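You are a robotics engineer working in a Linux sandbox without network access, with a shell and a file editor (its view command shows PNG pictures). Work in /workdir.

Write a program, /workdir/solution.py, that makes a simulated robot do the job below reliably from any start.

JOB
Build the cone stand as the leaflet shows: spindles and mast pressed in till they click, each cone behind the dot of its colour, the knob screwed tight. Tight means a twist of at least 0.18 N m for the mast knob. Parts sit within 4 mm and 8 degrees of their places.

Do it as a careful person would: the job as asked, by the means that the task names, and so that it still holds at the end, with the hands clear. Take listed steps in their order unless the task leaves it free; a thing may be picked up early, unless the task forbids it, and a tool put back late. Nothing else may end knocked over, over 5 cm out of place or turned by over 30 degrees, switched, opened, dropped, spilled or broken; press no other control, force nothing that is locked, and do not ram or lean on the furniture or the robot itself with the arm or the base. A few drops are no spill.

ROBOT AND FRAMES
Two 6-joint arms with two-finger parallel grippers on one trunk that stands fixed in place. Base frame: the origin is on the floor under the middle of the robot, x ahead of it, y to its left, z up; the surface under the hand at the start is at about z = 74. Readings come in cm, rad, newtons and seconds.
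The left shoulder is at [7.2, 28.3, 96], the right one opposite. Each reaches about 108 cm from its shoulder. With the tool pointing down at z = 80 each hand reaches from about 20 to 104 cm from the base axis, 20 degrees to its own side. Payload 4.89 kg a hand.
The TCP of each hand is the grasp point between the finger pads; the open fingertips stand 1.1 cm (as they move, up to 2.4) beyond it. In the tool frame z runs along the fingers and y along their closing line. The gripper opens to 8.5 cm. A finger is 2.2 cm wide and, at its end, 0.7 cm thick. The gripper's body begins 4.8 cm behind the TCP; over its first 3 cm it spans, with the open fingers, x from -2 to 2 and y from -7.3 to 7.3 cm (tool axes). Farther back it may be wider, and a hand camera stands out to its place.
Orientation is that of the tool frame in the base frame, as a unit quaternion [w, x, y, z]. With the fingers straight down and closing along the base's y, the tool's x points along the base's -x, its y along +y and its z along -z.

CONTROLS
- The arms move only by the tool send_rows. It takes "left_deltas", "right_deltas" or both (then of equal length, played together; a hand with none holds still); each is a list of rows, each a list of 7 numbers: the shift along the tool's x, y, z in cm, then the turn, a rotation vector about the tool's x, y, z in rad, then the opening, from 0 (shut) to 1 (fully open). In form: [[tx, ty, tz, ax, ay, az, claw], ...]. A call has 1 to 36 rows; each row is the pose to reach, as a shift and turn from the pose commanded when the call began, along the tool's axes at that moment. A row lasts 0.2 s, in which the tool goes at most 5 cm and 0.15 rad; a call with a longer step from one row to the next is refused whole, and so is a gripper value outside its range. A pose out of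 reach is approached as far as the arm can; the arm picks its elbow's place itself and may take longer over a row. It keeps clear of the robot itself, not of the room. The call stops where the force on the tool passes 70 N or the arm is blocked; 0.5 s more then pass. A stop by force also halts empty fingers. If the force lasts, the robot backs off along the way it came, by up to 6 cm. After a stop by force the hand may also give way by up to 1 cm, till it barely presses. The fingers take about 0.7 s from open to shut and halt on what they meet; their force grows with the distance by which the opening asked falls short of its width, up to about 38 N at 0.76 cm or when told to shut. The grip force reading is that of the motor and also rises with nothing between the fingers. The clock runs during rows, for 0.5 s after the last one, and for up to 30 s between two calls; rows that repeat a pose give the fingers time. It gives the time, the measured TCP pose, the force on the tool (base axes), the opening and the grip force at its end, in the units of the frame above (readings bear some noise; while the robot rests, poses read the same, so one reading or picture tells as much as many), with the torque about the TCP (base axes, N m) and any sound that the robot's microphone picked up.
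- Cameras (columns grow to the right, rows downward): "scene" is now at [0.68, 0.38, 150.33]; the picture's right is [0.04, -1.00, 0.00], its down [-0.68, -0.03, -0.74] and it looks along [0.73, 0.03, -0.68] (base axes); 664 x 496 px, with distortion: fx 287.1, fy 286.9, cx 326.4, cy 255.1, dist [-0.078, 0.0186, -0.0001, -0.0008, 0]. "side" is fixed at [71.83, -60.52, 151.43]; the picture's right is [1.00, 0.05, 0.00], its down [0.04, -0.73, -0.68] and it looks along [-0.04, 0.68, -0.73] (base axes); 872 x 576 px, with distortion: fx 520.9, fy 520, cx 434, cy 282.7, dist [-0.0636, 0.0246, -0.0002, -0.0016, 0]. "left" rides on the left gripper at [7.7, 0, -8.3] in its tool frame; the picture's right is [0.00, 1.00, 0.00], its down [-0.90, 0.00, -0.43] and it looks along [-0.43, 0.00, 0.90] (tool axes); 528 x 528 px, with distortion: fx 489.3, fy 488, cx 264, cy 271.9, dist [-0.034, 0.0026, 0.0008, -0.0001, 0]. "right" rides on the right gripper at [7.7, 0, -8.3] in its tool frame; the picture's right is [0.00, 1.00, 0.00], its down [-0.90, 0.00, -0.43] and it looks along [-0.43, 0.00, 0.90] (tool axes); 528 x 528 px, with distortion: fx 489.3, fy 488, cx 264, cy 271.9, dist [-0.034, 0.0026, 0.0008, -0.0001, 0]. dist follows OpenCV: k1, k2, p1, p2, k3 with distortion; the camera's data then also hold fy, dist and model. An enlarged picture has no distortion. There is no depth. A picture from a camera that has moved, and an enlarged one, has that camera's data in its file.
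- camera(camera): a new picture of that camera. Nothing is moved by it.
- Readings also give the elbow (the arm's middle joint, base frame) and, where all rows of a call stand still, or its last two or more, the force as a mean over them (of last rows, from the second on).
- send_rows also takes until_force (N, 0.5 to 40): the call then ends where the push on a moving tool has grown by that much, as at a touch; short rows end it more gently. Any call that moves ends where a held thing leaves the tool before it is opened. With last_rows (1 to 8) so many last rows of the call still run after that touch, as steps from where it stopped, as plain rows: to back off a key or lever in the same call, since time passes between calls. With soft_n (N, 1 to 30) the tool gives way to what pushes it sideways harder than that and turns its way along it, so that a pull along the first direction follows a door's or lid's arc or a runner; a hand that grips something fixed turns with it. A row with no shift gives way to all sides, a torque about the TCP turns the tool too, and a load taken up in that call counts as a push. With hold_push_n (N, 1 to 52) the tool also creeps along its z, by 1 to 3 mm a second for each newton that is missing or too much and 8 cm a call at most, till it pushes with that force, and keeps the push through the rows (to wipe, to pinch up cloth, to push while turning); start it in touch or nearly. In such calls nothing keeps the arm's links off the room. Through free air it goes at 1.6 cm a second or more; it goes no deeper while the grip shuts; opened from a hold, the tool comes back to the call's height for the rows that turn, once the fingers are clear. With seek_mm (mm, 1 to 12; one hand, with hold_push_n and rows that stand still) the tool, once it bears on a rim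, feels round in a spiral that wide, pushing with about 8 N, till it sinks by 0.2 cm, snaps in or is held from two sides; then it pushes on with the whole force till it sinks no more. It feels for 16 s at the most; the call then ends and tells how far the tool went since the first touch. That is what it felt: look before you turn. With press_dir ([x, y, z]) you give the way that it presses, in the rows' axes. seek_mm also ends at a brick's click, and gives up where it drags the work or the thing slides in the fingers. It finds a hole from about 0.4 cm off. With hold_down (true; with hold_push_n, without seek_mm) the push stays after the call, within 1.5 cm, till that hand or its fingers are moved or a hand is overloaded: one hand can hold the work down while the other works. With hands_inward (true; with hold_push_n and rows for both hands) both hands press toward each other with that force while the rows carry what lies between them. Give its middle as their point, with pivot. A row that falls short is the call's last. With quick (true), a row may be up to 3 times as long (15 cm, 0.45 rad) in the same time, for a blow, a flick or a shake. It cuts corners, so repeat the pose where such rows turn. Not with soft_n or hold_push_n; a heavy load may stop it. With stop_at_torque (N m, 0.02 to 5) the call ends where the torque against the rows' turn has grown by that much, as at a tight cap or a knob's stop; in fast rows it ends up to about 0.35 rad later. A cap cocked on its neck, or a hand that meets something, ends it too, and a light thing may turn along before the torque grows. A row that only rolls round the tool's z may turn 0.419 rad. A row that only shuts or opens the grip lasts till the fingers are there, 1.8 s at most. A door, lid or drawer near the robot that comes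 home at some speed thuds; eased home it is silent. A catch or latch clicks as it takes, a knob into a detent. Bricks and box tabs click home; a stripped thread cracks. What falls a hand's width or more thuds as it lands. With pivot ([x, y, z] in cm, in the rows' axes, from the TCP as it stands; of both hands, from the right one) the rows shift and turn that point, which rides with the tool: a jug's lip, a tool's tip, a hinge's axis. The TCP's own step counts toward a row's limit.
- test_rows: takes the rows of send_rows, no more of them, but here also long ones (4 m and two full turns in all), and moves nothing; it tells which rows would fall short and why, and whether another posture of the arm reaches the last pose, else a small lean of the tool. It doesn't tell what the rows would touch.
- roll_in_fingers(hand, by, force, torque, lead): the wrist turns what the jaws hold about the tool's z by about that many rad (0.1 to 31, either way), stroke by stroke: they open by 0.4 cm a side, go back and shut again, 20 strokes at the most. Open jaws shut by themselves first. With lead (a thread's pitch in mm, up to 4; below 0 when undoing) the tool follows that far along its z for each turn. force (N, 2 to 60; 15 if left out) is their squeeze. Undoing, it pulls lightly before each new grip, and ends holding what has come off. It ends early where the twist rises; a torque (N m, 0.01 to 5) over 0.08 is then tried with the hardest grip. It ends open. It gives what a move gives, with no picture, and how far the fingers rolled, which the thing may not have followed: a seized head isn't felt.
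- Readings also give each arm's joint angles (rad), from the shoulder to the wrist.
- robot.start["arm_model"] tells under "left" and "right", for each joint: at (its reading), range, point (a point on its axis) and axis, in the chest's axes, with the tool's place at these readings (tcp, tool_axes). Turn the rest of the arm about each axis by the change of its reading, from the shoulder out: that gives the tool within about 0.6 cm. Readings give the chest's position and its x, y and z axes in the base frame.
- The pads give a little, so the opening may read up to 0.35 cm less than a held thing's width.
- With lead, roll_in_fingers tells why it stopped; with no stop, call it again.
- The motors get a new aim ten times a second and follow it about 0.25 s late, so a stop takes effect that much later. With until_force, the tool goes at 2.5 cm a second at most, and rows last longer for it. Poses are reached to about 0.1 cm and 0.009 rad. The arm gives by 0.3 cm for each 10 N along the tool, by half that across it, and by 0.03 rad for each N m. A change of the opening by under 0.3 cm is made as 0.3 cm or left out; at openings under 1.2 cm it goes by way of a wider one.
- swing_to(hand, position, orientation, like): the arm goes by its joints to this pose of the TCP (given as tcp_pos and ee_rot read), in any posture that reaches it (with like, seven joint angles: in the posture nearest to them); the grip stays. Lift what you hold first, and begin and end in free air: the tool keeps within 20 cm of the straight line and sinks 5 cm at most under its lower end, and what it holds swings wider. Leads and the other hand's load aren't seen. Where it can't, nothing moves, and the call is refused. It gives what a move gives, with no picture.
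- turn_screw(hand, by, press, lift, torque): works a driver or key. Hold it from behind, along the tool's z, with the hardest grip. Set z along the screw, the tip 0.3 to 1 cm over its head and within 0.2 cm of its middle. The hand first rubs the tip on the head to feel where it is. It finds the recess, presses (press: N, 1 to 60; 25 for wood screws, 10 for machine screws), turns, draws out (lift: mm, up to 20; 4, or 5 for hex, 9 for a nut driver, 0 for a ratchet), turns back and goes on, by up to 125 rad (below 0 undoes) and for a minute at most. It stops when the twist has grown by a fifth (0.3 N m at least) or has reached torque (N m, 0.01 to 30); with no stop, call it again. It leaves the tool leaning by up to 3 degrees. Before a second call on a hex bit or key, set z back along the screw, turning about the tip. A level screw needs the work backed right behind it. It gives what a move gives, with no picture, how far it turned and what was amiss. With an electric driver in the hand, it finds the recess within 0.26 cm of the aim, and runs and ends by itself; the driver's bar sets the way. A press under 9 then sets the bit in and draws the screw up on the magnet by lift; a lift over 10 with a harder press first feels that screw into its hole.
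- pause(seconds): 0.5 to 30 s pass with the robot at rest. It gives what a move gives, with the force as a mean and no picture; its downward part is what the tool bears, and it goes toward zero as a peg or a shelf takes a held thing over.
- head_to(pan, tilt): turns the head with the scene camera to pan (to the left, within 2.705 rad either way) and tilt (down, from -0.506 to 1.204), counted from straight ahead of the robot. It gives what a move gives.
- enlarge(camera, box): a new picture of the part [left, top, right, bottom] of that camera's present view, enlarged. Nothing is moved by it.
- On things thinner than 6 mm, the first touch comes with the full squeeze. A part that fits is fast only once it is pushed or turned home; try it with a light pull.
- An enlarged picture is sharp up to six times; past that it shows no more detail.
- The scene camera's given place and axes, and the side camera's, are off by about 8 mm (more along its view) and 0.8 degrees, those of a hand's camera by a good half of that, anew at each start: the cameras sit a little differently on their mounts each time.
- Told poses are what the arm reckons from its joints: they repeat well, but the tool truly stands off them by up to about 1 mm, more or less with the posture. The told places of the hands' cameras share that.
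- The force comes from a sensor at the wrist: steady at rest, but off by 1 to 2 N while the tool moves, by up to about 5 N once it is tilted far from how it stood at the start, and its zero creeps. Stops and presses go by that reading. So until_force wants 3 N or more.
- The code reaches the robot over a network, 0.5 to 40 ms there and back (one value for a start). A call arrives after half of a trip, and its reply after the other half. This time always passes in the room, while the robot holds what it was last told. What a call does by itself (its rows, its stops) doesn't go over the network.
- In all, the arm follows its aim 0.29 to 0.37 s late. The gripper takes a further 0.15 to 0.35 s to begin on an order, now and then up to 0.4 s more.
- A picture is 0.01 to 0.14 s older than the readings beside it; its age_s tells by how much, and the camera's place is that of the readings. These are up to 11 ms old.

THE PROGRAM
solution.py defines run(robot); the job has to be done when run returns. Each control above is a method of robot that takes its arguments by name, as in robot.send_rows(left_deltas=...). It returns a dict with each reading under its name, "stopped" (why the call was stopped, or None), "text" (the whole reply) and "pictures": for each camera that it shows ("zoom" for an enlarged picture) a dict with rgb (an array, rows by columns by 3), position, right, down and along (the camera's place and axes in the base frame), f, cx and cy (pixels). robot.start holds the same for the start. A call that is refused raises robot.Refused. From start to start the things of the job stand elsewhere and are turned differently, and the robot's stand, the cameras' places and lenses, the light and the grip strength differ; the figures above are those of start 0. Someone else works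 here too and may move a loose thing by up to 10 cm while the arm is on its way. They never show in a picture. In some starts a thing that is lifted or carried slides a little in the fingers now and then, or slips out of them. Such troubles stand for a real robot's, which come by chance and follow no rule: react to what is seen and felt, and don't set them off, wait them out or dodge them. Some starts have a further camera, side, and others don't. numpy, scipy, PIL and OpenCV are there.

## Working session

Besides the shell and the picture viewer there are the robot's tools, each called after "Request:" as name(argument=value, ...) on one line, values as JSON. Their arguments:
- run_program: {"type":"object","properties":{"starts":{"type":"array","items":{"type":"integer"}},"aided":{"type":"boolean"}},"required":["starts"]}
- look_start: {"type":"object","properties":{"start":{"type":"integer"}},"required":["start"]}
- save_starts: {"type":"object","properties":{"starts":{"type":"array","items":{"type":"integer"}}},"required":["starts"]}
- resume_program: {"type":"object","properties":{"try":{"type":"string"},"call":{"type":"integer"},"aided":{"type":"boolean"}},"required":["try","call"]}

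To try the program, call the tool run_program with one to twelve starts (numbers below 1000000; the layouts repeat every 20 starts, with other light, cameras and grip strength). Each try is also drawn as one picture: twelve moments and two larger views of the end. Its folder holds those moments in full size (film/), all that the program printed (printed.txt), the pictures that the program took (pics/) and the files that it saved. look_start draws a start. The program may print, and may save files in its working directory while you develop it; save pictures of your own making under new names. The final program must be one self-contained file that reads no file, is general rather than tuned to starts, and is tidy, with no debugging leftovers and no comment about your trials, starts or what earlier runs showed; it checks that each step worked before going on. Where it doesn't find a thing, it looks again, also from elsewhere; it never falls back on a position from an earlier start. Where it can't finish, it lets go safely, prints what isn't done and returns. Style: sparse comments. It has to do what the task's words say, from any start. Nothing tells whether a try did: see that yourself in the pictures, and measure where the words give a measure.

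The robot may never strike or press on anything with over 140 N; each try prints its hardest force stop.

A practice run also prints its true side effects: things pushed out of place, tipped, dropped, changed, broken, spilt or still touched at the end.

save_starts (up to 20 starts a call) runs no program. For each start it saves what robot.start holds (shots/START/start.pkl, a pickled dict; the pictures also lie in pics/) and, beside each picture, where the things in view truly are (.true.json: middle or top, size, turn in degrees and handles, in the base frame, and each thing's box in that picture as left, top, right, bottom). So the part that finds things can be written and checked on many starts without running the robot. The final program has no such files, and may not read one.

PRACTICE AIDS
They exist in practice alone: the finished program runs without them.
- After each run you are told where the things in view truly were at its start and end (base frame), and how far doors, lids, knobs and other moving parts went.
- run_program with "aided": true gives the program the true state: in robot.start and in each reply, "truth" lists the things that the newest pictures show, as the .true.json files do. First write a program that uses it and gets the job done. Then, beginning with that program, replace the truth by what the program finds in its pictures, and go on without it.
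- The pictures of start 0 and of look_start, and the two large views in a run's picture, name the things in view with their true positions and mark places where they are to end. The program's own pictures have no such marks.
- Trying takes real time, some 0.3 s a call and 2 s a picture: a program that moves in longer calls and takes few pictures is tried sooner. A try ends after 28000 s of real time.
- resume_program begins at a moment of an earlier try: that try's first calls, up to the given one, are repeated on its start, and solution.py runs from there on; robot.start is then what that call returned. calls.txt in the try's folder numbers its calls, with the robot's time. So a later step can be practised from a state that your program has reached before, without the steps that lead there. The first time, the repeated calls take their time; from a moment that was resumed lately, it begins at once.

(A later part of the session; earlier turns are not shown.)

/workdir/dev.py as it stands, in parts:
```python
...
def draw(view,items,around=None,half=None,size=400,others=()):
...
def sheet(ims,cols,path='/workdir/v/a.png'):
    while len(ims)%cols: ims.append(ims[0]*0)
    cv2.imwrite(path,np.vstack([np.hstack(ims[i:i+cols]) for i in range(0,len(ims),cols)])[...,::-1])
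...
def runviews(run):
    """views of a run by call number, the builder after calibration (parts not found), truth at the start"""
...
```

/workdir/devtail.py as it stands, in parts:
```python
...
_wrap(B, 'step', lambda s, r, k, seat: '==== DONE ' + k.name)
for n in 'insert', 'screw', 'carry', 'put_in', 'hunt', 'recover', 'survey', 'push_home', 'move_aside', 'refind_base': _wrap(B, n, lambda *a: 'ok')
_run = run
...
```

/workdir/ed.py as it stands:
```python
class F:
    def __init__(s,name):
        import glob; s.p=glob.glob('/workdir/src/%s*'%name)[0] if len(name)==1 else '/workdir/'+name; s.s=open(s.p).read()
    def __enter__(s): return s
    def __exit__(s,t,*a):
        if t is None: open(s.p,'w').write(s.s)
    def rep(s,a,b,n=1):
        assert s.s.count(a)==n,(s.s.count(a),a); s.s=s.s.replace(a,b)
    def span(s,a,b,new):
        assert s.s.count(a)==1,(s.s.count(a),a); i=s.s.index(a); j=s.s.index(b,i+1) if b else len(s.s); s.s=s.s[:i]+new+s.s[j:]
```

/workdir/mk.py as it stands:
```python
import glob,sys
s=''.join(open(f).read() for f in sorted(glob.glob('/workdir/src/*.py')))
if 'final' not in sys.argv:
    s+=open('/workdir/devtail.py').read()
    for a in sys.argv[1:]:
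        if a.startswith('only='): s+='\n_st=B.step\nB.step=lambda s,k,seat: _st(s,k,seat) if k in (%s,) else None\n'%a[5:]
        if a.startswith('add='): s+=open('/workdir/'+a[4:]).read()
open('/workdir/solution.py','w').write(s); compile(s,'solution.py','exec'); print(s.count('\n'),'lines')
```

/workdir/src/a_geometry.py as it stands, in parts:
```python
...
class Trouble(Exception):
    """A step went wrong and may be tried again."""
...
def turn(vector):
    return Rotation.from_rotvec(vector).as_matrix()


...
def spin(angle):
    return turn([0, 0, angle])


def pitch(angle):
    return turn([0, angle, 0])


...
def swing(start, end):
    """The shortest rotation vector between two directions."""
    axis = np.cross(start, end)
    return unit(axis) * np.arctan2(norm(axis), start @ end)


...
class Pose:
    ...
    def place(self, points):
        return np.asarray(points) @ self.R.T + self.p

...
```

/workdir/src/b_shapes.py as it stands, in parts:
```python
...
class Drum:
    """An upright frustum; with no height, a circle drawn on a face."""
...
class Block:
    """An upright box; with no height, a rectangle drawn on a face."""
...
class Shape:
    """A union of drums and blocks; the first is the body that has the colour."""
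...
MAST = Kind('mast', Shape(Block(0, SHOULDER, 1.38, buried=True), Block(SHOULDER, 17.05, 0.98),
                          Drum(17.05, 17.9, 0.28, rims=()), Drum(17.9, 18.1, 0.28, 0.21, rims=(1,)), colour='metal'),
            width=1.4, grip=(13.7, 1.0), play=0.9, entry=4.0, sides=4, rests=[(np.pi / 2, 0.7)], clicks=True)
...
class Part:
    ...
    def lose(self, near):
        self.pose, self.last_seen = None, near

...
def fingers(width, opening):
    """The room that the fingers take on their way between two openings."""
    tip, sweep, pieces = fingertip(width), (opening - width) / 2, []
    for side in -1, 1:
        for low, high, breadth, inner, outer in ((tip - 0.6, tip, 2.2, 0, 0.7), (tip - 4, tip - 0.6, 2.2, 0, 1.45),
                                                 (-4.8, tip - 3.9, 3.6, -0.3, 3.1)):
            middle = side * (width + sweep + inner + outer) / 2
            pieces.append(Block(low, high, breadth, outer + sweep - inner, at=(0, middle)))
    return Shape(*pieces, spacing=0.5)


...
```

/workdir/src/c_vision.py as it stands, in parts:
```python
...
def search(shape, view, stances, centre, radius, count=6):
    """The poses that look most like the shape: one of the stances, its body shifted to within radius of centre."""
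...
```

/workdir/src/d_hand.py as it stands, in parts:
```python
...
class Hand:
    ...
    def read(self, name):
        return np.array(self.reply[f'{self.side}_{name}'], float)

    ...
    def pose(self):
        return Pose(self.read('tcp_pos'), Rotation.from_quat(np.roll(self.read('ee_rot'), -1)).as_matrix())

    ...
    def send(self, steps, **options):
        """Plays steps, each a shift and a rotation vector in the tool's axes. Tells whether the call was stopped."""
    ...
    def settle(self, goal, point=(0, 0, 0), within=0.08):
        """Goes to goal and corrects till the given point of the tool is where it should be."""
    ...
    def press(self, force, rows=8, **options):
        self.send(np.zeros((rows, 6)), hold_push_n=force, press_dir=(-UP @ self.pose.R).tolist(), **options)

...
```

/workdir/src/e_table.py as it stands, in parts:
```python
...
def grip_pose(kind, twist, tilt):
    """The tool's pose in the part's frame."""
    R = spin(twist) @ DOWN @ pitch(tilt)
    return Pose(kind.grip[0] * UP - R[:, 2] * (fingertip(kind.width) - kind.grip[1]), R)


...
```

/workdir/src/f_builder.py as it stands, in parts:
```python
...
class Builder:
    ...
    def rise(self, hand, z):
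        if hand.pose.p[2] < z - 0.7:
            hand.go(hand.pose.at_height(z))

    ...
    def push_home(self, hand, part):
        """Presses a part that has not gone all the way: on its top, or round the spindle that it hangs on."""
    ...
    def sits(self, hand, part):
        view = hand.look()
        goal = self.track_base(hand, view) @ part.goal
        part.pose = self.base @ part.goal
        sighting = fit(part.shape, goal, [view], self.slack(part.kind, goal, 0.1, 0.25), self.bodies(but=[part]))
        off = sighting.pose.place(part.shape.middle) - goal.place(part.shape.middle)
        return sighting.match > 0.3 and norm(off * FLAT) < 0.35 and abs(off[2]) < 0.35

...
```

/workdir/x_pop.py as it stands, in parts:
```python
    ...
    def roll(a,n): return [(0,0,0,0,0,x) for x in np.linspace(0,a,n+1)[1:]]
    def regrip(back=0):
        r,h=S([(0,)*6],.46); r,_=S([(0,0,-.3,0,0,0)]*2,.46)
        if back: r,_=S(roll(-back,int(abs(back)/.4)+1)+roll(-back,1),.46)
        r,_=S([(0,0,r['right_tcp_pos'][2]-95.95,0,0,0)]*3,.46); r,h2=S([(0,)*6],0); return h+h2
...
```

```bash
cd /workdir
python3 - <<'E'
from ed import F
with F('f') as f:
    f.rep('TIGHT = 0.25\n','TIGHT, KNOB_PUSH, THREAD_PITCH, THREAD_TURNS = 0.25, 5.5, 0.1, 6\n')
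    f.span('    def screw','    def sits','''    def regrip(self, hand, point):
        """Lets go of the knob, winds the wrist back and grips again with the TCP at point."""
        hand.set_opening(KNOB.width + 1.2)
        hand.send([(0, 0, -0.3, 0, 0, 0)])
        hand.roll_by(hand.roll(hand.pose) - ROLL_LIMIT)
        hand.settle(Pose(point, turn(swing(hand.pose.axis, -UP)) @ hand.pose.R))
        hand.set_opening(0.)
        if abs(hand.width - KNOB.width) > 0.3:
            raise Trouble('the knob is not on the mast')

    def tighten(self, hand):
        """Turns in small steps till the knob is tight, the wrist ends or the fingers slide. Gives turn and twist."""
        hand.press(KNOB_PUSH, rows=3, hold_down=True)
        zero, height, turned, twist = hand.read('torque')[2], hand.pose.p[2], 0, 0
        while twist < TIGHT and hand.roll(hand.pose) > 0.3 - ROLL_LIMIT and hand.pose.p[2] > height - 0.3:
            angle = np.clip(1.2 * (TIGHT - twist), 0.06, 0.3)
            hand.send([(0, 0, 0, 0, 0, angle)] * 3, hold_push_n=KNOB_PUSH, hold_down=True)
            turned, twist = turned + angle, hand.read('torque')[2] - zero
        return turned, twist

    def screw(self, hand, goal):
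        """Runs the knob down stroke by stroke and tightens it.

        The hand presses throughout, since the twist alone would spring the mast from its catch."""
        part, axis = hand.load, hand.hold.place(KNOB.grip[0] * UP) * FLAT
        hand.press(KNOB_PUSH - 1, rows=3)
        centre = hand.pose.place(axis) * FLAT + (goal @ grip_pose(KNOB, 0, 0)).p * UP + 0.15 * UP
        angles = np.arange(0.14, max(hand.roll(hand.pose) + ROLL_LIMIT, 0.2), 0.14)[:36]
        hand.send([np.r_[axis - spin(a) @ axis, 0, 0, a] for a in angles], hold_push_n=KNOB_PUSH - 1)
        part.pose, hand.load = goal, None

        to_go, twist = 2 * np.pi * THREAD_TURNS - angles[-1], 0
        while twist < TIGHT:
            if to_go < -20:
                raise Trouble('the knob does not tighten')
            self.regrip(hand, centre + max(to_go, 0) / (2 * np.pi) * THREAD_PITCH * UP)
            turned = min(hand.roll(hand.pose) + ROLL_LIMIT, to_go - 4)
            if turned > 1.5:
                hand.roll_by(turned, hold_push_n=KNOB_PUSH)
            else:
                turned, twist = self.tighten(hand)
            to_go -= max(turned, 2 * (twist < TIGHT))
        hand.set_opening(KNOB.opening)
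        self.rise(hand, hand.pose.p[2] + 6)
        if hand.sounds[-1:] == ['pop']:
            self.push_home(hand, part)

''')
    f.rep('''        if screwing:
            self.screw(hand)
        else:
''','''        if screwing:
            self.screw(hand, base @ part.goal)
            if not self.sits(hand, part):
                part.lose(part.middle)
                raise Trouble('the knob does not sit on the guide')
        else:
''')
    f.rep('''        if kind.clicks:
            hand.press(30)
''','''        if kind.clicks or kind is KNOB:
            hand.press(30)
''')
with F('d') as f:
    f.rep('''    def set_opening''','''    def roll_by(self, angle, **options):
        angles = np.linspace(0, angle, int(abs(angle) / 0.41) + 2)
        self.send([(0, 0, 0, 0, 0, a) for a in [*angles[1:], angle]], **options)

    def set_opening''')
E
sed -i "s/for n in 'insert', 'screw'/_wrap(B, 'tighten', lambda s, r, h: r)\nfor n in 'screw'/; s/'carry', 'put_in', //" devtail.py; python3 mk.py
```

```text
1414 lines
```

Request:
run_program(starts=[16,11])

```text
start 16: the program ran to its end; ended at 243 s after 119 calls; force stops 0; side effects: none; picture: runs/017_start16/film.png
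truly, at the start (base frame, cm): cone stand base middle [65.4, 0.4, 76.8], turned -81.0 degrees; felt pad middle [54.9, 20.8, 76.8], turned -96.0 degrees; cone holder middle [81.3, 29.2, 75.3], turned -116.0 degrees; felt pad middle [63.4, 20.0, 76.8], turned -96.0 degrees; cone holder middle [64.2, 27.9, 77.2], turned -96.0 degrees; felt pad middle [71.9, 19.1, 76.8], turned -96.0 degrees; cone holder middle [61.2, 40.5, 75.3], turned 154.0 degrees; embroidery cone middle [61.1, -18.9, 79.0], turned -91.0 degrees; embroidery cone middle [69.9, -19.1, 79.0], turned -91.0 degrees; embroidery cone middle [52.3, -18.7, 79.0], turned -91.0 degrees; thread guide middle [60.8, -34.6, 75.9], turned -1.0 degrees; spindle middle [56.3, 34.6, 78.6], turned -96.0 degrees; spindle middle [64.8, 33.7, 78.6], turned -96.0 degrees; spindle middle [73.2, 32.9, 78.6], turned -96.0 degrees; square mast middle [70.9, -26.4, 83.8], turned -91.0 degrees; mast knob middle [51.9, -28.0, 75.6], turned -91.0 degrees
truly, at the end (base frame, cm): cone stand base middle [65.4, 0.4, 76.8], turned -81.0 degrees; felt pad middle [54.9, 20.8, 76.8], turned -96.0 degrees; cone holder middle [81.3, 29.2, 75.3], turned -116.0 degrees; felt pad middle [63.4, 20.0, 76.8], turned -96.0 degrees; cone holder middle [64.2, 27.9, 77.2], turned -96.0 degrees; felt pad middle [71.9, 19.1, 76.8], turned -96.0 degrees; cone holder middle [61.2, 40.5, 75.3], turned 154.0 degrees; embroidery cone middle [61.1, -18.9, 79.0], turned -91.0 degrees; embroidery cone middle [69.9, -19.1, 79.0], turned -91.0 degrees; embroidery cone middle [52.3, -18.7, 79.0], turned -91.0 degrees; thread guide middle [60.8, -34.6, 75.9], turned -1.0 degrees; spindle middle [64.3, -13.8, 74.6], turned 76.0 degrees; spindle middle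 [62.8, 7.5, 78.5], turned -138.0 degrees; spindle middle [64.0, 0.1, 78.5], turned -117.0 degrees; square mast middle [70.9, -26.4, 83.8], turned -91.0 degrees; mast knob middle [51.9, -28.0, 75.6], turned -91.0 degrees
236 move_aside the spindle cannot be gripped where it lies
Not finished: the spindle cannot be gripped where it lies. Not in place: red cone, yellow cone, blue cone, mast, felt pad, felt pad, felt pad, spindle, cone holder, cone holder, cone holder, thread guide, knob.

start 11: the program ran to its end; ended at 475 s after 253 calls; force stops 0; side effects: none; picture: runs/017_start11/film.png
truly, at the start (base frame, cm): cone stand base middle [75.8, 1.6, 76.8], turned -88.0 degrees; felt pad middle [72.5, 21.7, 76.8], turned -90.0 degrees; cone holder middle [64.4, 28.8, 75.3], turned -91.0 degrees; felt pad middle [81.0, 21.7, 76.8], turned -90.0 degrees; cone holder middle [81.0, 29.7, 77.2], turned -90.0 degrees; felt pad middle [89.5, 21.8, 76.8], turned -90.0 degrees; cone holder middle [79.1, 41.7, 75.5], turned -75.0 degrees; embroidery cone middle [77.8, -17.7, 79.0], turned -92.0 degrees; embroidery cone middle [86.6, -18.1, 79.0], turned -92.0 degrees; embroidery cone middle [69.0, -17.3, 79.0], turned -92.0 degrees; thread guide middle [77.1, -33.4, 75.9], turned -2.0 degrees; spindle middle [72.5, 35.5, 78.6], turned -90.0 degrees; spindle middle [81.0, 35.5, 78.6], turned -90.0 degrees; spindle middle [89.5, 35.6, 78.6], turned -90.0 degrees; square mast middle [87.5, -25.4, 83.8], turned -92.0 degrees; mast knob middle [68.4, -26.6, 75.6], turned -92.0 degrees
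truly, at the end (base frame, cm): cone stand base middle [75.8, 1.6, 76.8], turned -88.0 degrees; felt pad middle [74.1, 9.1, 75.9], turned -147.0 degrees; cone holder middle [74.4, 1.6, 77.7], turned 160.0 degrees; felt pad middle [74.4, 1.6, 75.9], turned -118.0 degrees; cone holder middle [74.1, 9.1, 77.7], turned -147.0 degrees; felt pad middle [74.6, -5.9, 75.9], turned -163.0 degrees; cone holder middle [74.6, -5.9, 77.7], turned 150.0 degrees; embroidery cone middle [74.2, 9.1, 80.4], turned -76.0 degrees; embroidery cone middle [85.2, -17.3, 77.1], turned 35.0 degrees; embroidery cone middle [69.0, -17.3, 79.0], turned -92.0 degrees; thread guide middle [77.1, -33.4, 75.9], turned -2.0 degrees; spindle middle [74.2, 9.1, 78.5], turned -104.0 degrees; spindle middle [74.4, 1.6, 78.5], turned -118.0 degrees; spindle middle [74.6, -5.9, 78.5], turned -118.0 degrees; square mast middle [87.5, -25.4, 83.8], turned -92.0 degrees; mast knob middle [68.4, -26.6, 75.6], turned -92.0 degrees
458 check_hold the yellow cone is no longer held
468 move_aside the yellow cone cannot be gripped where it lies
Not finished: the yellow cone cannot be gripped where it lies. Not in place: yellow cone, blue cone, mast, thread guide, knob.
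```

```bash
cd /workdir; sed -n '/^ 8[0-9] .*DONE/,$p' runs/017_start16/log.txt | sed 's/; the commanded pose.*//; s/the force on the tool changed by as much as was asked/TOUCH/' | grep -v 'cam \|None' | cut -c1-210; grep -n 'move_aside\|plan' runs/017_start11/log.txt | grep -v None | tail -8 | cut -c1-150;  sed -n '/DONE red/,$p' runs/017_start11/log.txt | sed 's/; the commanded pose.*//; s/the force on the tool changed by as much as was asked/TOUCH/' | grep -v 'cam \|None' | cut -c1-210
```

```text
 80 163.4 step ==== DONE spindle (0.9s)
 80 163.4 plan ('spindle', ('left', '[56.13 34.55 83.18] ax[-0.  0. -1.] yaw-180')) (0.3s)
 81 167.2   mv l 13 [19.67 29.31 -2.59 -0.   -0.   -0.36  0.34] -> [56.11 34.51 90.67] F [ 0.3  0.2 -0.4] Tz 0.0 w 2.84
 82 167.2 examine spindle [56.2  34.62 74.8 ] ax[ 0. -0.  1.] yaw0 m[0.65 0.66] w[0.62 0.63] tint1.00 (0.1s)
 83 170.1   mv l 4 [-0.01  0.01  4.46  0.    0.    0.    0.34] until_force=7 -> [56.13 34.49 86.21] F [ 0.2  0.3 -0.1] Tz 0.01 w 2.84
 84 170.1 examine spindle [56.28 34.62 74.6 ] ax[ 0. -0.  1.] yaw0 m[0.65 0.65] w[0.62 0.62] tint1.00 (0.0s)
 85 171.5   mv l 3 [-0.15  0.13 -0.    0.    0.    0.    0.34] -> [56.29 34.66 86.18] F [0.1 0.3 0. ] Tz 0.0 w 2.84
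 86 174.6   mv l 8 [-0.01  0.01  3.47  0.    0.    0.    0.34] until_force=5 -> [56.26 34.64 82.75] F [ 0.6  0.3 -0.3] Tz 0.01 w 2.84
 87 176.1   mv l 1 [0. 0. 0. 0. 0. 0. 0.] -> [56.26 34.64 82.75] F [ 0.6  0.2 -0.1] Tz 0.01 w 1.19
 87 176.1 take hold [-0.05 -0.    8.15] ax[ 0.  0. -1.] yaw180 (0.3s)
 88 178.1   mv l 6 [  0.04  -0.02 -10.9   -0.    -0.    -0.     0.  ] -> [56.25 34.66 93.63] F [ 0.6  0.3 -0.5] Tz 0.0 w 1.19
 89 181.8   mv l 15 [ -8.82 -41.86   0.03  -0.     0.     0.63   0.  ] -> [65.02 -7.23 93.61] F [ 0.1  0.4 -0.2] Tz 0.0 w 1.19
 90 183.5   mv l 5 [-0.06  0.09  7.84  0.    0.01  0.    0.  ] -> [65.18 -7.16 85.81] F [0.3 0.4 0.1] Tz 0.01 w 1.19
 91 183.5 check_hold hold [-0.35 -0.02  9.07] ax[-0.06  0.   -1.  ] yaw180 tight0.34 slid0.50 (0.1s)
 91 183.5 track_base [65.4   0.42 74.03] ax[0. 0. 1.] yaw-81 m[0.62] w[0.6] (0.1s)
 92 185.1   mv l 3 [ 0.84 -0.02  0.54 -0.   -0.07 -0.    0.  ] -> [64.46 -6.67 85.28] F [ 0.7  0.3 -0.2] Tz 0.0 w 1.19
 93 187.8   mv l 10 [ 0.07 -0.    1.21  0.    0.    0.    0.  ] until_force=5 -> [64.44 -6.68 84.09] F [ 0.2  0.6 -0.1] Tz 0.0 w 1.19
 94 189.4   mv l 6 [ 0.04 -0.    0.72  0.    0.    0.    0.  ] until_force=5 -> [64.46 -6.68 83.86] F [0.1 0.5 0.7] Tz 0.0 w 1.19 stopped in row 5 (left hand): TOUCH
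 95 191.7   mv l 8 [0. 0. 0. 0. 0. 0. 0.] hold_push_n=15 -> [64.56 -6.75 83.85] F [-1.6  0.8 14.8] Tz 0.01 w 1.19
 96 194.1   mv l 8 [0. 0. 0. 0. 0. 0. 0.] hold_push_n=21 -> [64.63 -6.84 83.79] F [ 0.7  0.2 19.7] Tz 0.01 w 1.19
 97 195.8   mv l 1 [0.   0.   0.   0.   0.   0.   0.34] -> [64.63 -6.84 83.79] F [ 0.3  0.6 -0.1] Tz 0.0 w 2.87
 98 197.3   mv l 4 [-0.33  0.01 -4.67  0.    0.   -0.    0.34] -> [64.5  -6.74 87.35] F [ 0.3  0.4 -0.4] Tz -0.02 w 2.87
 99 198.6   mv l 3 [-0.23 -0.   -1.11  0.   -0.01 -0.    0.34] -> [64.61 -6.82 88.5 ] F [ 0.   0.3 -0.4] Tz -0.01 w 2.87
100 200.1   mv l 1 [0. 0. 0. 0. 0. 0. 0.] -> [64.62 -6.82 88.5 ] F [-0.1  0.2 -0.5] Tz -0.01 w 0.0
101 201.4   mv l 3 [-0.52  0.02  0.04  0.    0.    0.    0.  ] -> [65.11 -7.05 88.47] F [ 0.2  0.5 -0.2] Tz -0.02 w 0.0
102 202.8   mv l 3 [ 0.01 -0.08 -0.03  0.    0.    0.    0.  ] -> [65.   -7.14 88.5 ] F [ 0.1  0.2 -0.2] Tz 0.0 w 0.0
103 206.1   mv l 10 [ 0.25 -0.01  3.57  0.    0.    0.    0.  ] until_force=8 -> [65.03 -7.15 84.91] F [0.2 0.5 0.4] Tz -0.01 w 0.0
104 208.4   mv l 8 [0. 0. 0. 0. 0. 0. 0.] hold_push_n=30 -> [65.04 -7.16 80.12] F [0.1 0.5 0. ] Tz 0.0 w 0.0
105 210.3   mv l 6 [ -0.82   0.02 -11.48   0.     0.    -0.     0.  ] -> [65.03 -7.18 91.65] F [ 0.5  0.5 -0.4] Tz -0.01 w 0.0
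106 211.6   mv l 1 [0.   0.   0.   0.   0.   0.   0.34] -> [65.03 -7.18 91.64] F [ 0.3  0.6 -0.5] Tz -0.02 w 2.87
106 211.6 push_home ok (0.0s)
107 211.6 track_base [65.4   0.41 73.9 ] ax[-0.  0.  1.] yaw-81 m[0.58] w[0.49] (0.1s)
107 211.6 sits False m[0.07] w[0.03] off[0.13 0.02 0.23] (0.1s)
108 213.1   mv l 1 [0.   0.   0.   0.   0.   0.   0.51] -> [65.03 -7.18 91.64] F [ 0.4  0.5 -0.3] Tz -0.02 w 4.41
109 214.8   mv l 5 [-0.71  0.02 -9.97  0.    0.   -0.    0.51] -> [ 65.07  -7.18 101.64] F [ 0.2  0.3 -0.2] Tz -0.02 w 4.41
109 214.8 recover ok (0.0s)
110 216.9   mv l 7 [11.07  2.7  -8.15  0.    0.07 -0.02  1.  ] -> [ 57.27   1.76 109.  ] F [ 0.5 -0.2 -0.5] Tz 0.0 w 8.53
112 221.1   mv l 17 [39.88 31.15  0.27  0.   -0.01 -0.6   1.  ] -> [ 42.06  50.09 108.79] F [ 0.  -0.2 -0.3] Tz 0.0 w 8.53
113 224.4   mv r 13 [-15.28  33.62   0.18  -0.    -0.    -0.6    1.  ] -> [ 57.13 -16.2  108.92] F [ 0.8 -0.1  0.3] Tz -0.03 w 8.53
115 231.4   mv r 7 [-1.96  1.32 -0.08 -0.   -0.    0.6   1.  ] -> [ 58.05 -14.07 109.06] F [-0.2 -0.2  0.7] Tz 0.01 w 8.53
117 235.8   mv r 7 [10.08 14.05  0.15  0.01  0.   -0.    1.  ] -> [ 47.94   0.04 108.94] F [ 0.8 -0.3  0.3] Tz -0.01 w 8.53
118 235.8 find ('spindle', ['[ 60.44 -12.9   74.33] ax[ 0.97 -0.24 -0.  ] yaw166']) (2.2s)
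118 235.8 hunt ok (9.6s)
118 235.8 !! move_aside GiveUp the spindle cannot be gripped where it lies
118 235.8 recover ok (0.0s)
119 242.6   mv r 17 [  5.84 -50.05  -0.05   0.     0.    -0.     1.  ] -> [ 42.15 -50.03 109.07] F [0.6 0.6 0.6] Tz -0.03 w 8.53
119 242.6 real 371 cpu 42
219:151 279.5 plan ('cone holder', ('left', '[80.97 29.8  78.81] ax[-0. -0. -1.] yaw-180')) (0.2s)
245:167 308.6 plan ('cone holder', ('left', '[63.64 28.85 76.63] ax[ 0.54 -0.03 -0.84] yaw177')) (0.1s)
266:183 340.1 move_aside ok (0.7s)
267:183 340.1 plan ('cone holder', ('left', '[51.95  3.02 77.06] ax[ 0. -0. -1.] yaw150')) (0.4s)
294:201 373.0 plan ('cone holder', ('left', '[79.06 41.73 77.12] ax[-0.  0. -1.] yaw-90')) (0.2s)
319:217 405.4 plan ('red cone', ('right', '[ 77.77 -17.67  82.48] ax[-0.  0. -1.] yaw-165')) (0.3s)
346:235 441.9 plan ('yellow cone', ('right', '[ 86.6  -18.02  82.49] ax[-0.  0. -1.] yaw150')) (0.2s)
379:251 467.6 !! move_aside GiveUp the yellow cone cannot be gripped where it lies
235 441.9 step ==== DONE red cone (1.2s)
235 441.9 plan ('yellow cone', ('right', '[ 86.6  -18.02  82.49] ax[-0.  0. -1.] yaw150')) (0.2s)
236 445.2   mv r 11 [  3.82 -29.55  -0.23   0.01   0.01   1.08   0.76] -> [ 86.47 -18.08  90.28] F [0.1 0.  0. ] Tz 0.0 w 6.48
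237 445.2 examine yellow cone [ 86.48 -18.06  74.98] ax[ 0. -0.  1.] yaw-30 m[0.62 0.66] w[0.6  0.64] tint0.72 (0.1s)
238 447.7   mv r 3 [-0.   -0.01  3.89  0.    0.    0.    0.76] until_force=7 -> [ 86.46 -18.06  86.44] F [ 0.6 -0.3  0.5] Tz 0.02 w 6.48
239 447.7 examine yellow cone [ 86.49 -18.06  74.92] ax[0. 0. 1.] yaw-30 m[0.53 0.57] w[0.48 0.52] tint0.72 (0.1s)
240 451.1   mv r 8 [-0.   -0.01  3.81  0.    0.    0.    0.76] until_force=5 -> [ 86.48 -18.07  82.62] F [ 0.1 -0.3 -0.1] Tz 0.02 w 6.48
241 453.2   mv r 1 [0. 0. 0. 0. 0. 0. 0.] -> [ 86.48 -18.07  82.65] F [ 0.1 -0.2 -0.2] Tz 0.02 w 4.67
241 453.2 take hold [-0.    0.    7.73] ax[-0.  0. -1.] yaw180 (0.3s)
242 455.1   mv r 6 [  0.01   0.02 -10.55   0.    -0.    -0.     0.  ] -> [ 86.48 -18.05  93.16] F [ 0.  -0.7 -1. ] Tz -0.03 w 4.67
243 457.2   mv r 14 [20.33 10.85 -0.01  0.    0.   -1.6   0.  ] -> [79.13 -6.21 93.18] F [-0.2 -0.9 -0.8] Tz 0.01 w 1.45 stopped in row 8 (right hand): the held thing left the tool
244 458.5   mv l 1 [0.   0.   0.   0.   0.   0.   0.73] -> [ 42.05  49.94 109.23] F [ 0.8 -0.6  0.2] Tz 0.0 w 6.15
245 458.5 !! check_hold Trouble the yellow cone is no longer held
246 460.2   mv r 1 [0.   0.   0.   0.   0.   0.   0.35] -> [79.13 -6.21 93.17] F [-0.2 -1.1 -0.6] Tz -0.01 w 2.99
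247 461.9   mv r 5 [ -0.02  -0.   -10.    -0.     0.     0.     0.35] -> [ 79.11  -6.19 103.19] F [-0.2 -0.7 -1.2] Tz -0.01 w 2.99
247 461.9 recover ok (0.3s)
248 464.6   mv r 10 [ 3.35 11.53 -5.82  0.    0.    1.04  1.  ] -> [ 71.16   2.83 109.04] F [-0.2 -0.6 -0.4] Tz -0.01 w 8.52
250 467.6   mv r 11 [-10.21 -14.86   0.05  -0.     0.    -1.2    1.  ] -> [ 71.2  -15.19 109.02] F [ 0.1 -0.7 -1.2] Tz -0.01 w 8.52
251 467.6 find ('yellow cone', ['[ 83.34 -13.49  77.31] ax[ 0.43 -0.9  -0.06] yaw116']) (1.8s)
251 467.6 hunt ok (1.9s)
251 467.6 !! move_aside GiveUp the yellow cone cannot be gripped where it lies
252 471.2   mv l 1 [0.  0.  0.  0.  0.  0.  0.9] -> [ 42.04  49.95 109.23] F [ 0.6 -0.7  0.2] Tz 0.0 w 7.68
252 471.2 recover ok (0.0s)
253 474.9   mv r 15 [ 43.81 -12.03   0.02   0.     0.     0.6    1.  ] -> [ 41.93 -49.95 109.04] F [ 0.  -0.1 -0.7] Tz 0.0 w 8.52
253 474.9 real 722 cpu 38
```

```bash
cd /workdir && cat > t_x.py <<'E'
from dev import *
b,V,T=runviews('runs/017_start16'); ims=[]
v=V[91]; a=v.tool@Pose([-.05,0,8.15],DOWN); c=v.tool@Pose([-.35,-.02,9.07],pitch(.06)@DOWN)
ims+=[draw(v,[],a.place([0,0,4]),5,500),draw(v,[(SPINDLE.shape,a)],a.place([0,0,4]),5,500),draw(v,[(SPINDLE.shape,c)],a.place([0,0,4]),5,500)]
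ims+=[draw(V[118],[],size=500)]
b,V,T=runviews('runs/017_start11'); ims+=[draw(V[249],[],size=500),draw(V[251],[],size=500)]
sheet(ims,3)
E
python3 t_x.py
```

```text
(no output)
```

View /workdir/v/a.png

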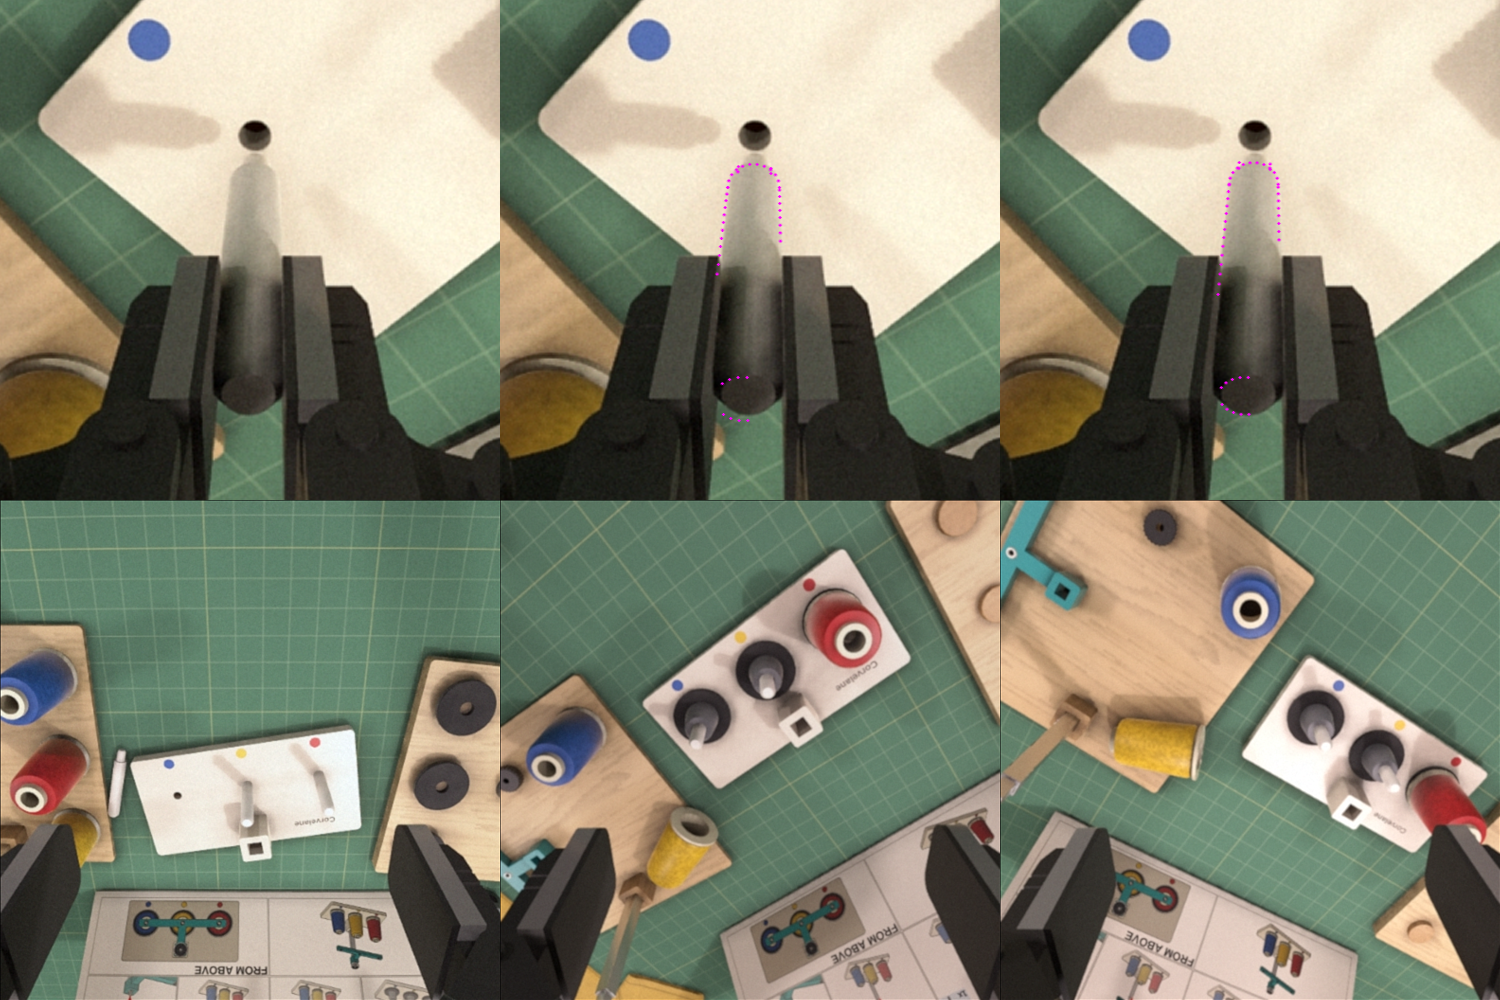

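```bash
cd /workdir
sed -i 's/(-4.8, tip - 3.9, 3.6, -0.3, 3.1)/(-4.8, tip - 3.9, 3.6, 0, 3.1)/' src/b_shapes.py; cat > t_x.py <<'E'
from dev import *
b,V,T=runviews('runs/015_start7'); po=[x for x in T if x[0]=='mast'][0][2]
res=[]
for h in np.arange(1.5,4.1,.25):
  for w in 2.6,2.8,3,3.2:
    sh=Shape(Block(0,h,w)); f=fit(sh,po,[V[8],V[6],V[40],V[61],V[77]],[.05,.05,.02,.001,.001,.02],[(MAST.shape,po)]); res.append((round(f.match,2),h,w))
print(sorted(res)[-3:])
b,V,T=runviews('runs/017_start11'); ims=[]
res=[]
po=[x for x in T if x[0]=='pad'][1][2]
for r in np.arange(1,2.2,.1):
    sh=Shape(Drum(-.8,0,r)); f=fit(sh,po,[V[i] for i in V if 150<i<252],[.05,.05,.02,.001,.001,.02]); res.append((round(f.match,2),round(r,1)))
print(sorted(res)[-3:])
import re
for run in 'runs/017_start11','runs/017_start16','runs/014_start7':
    b,V,T=runviews(run); L=open(run+'/log.txt').read().split('\n')
    takes=[l for l in L if ' take hold' in l][:3]; chk=[int(l.split()[0]) for l in L if ' check_hold' in l][:3]
    for l,i in zip(takes,chk):
        p=np.array(re.search(r'\[(.*?)\]',l)[1].split(),float); v=V[i]; a=v.tool@Pose(p,DOWN)
        sh=Shape(Drum(1.2, 7.75, 0.6, rims=(0,)), Drum(7.75, 8.2, 0.6, 0.42),Drum(0, 1.2, 0.4, rims=(0,)))
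        if len(ims)<10 and i!=chk[1]: ims+=[draw(v,[(sh,a)],a.place([0,0,8]),1.1,300),draw(v,[(sh,a)],a.place([0,0,.8]),1.5,300)]
sheet(ims[::2]+ims[1::2],5)
E
python3 t_x.py
```

```text
Traceback (most recent call last):
  File "/workdir/t_x.py", line 6, in <module>
    sh=Shape(Block(0,h,w)); f=fit(sh,po,[V[8],V[6],V[40],V[61],V[77]],[.05,.05,.02,.001,.001,.02],[(MAST.shape,po)]); res.append((round(f.match,2),h,w))
                                         ~^^^
  File "/workdir/dev.py", line 70, in __getitem__
    v=dict.__getitem__(s,i)
KeyError: 8
```

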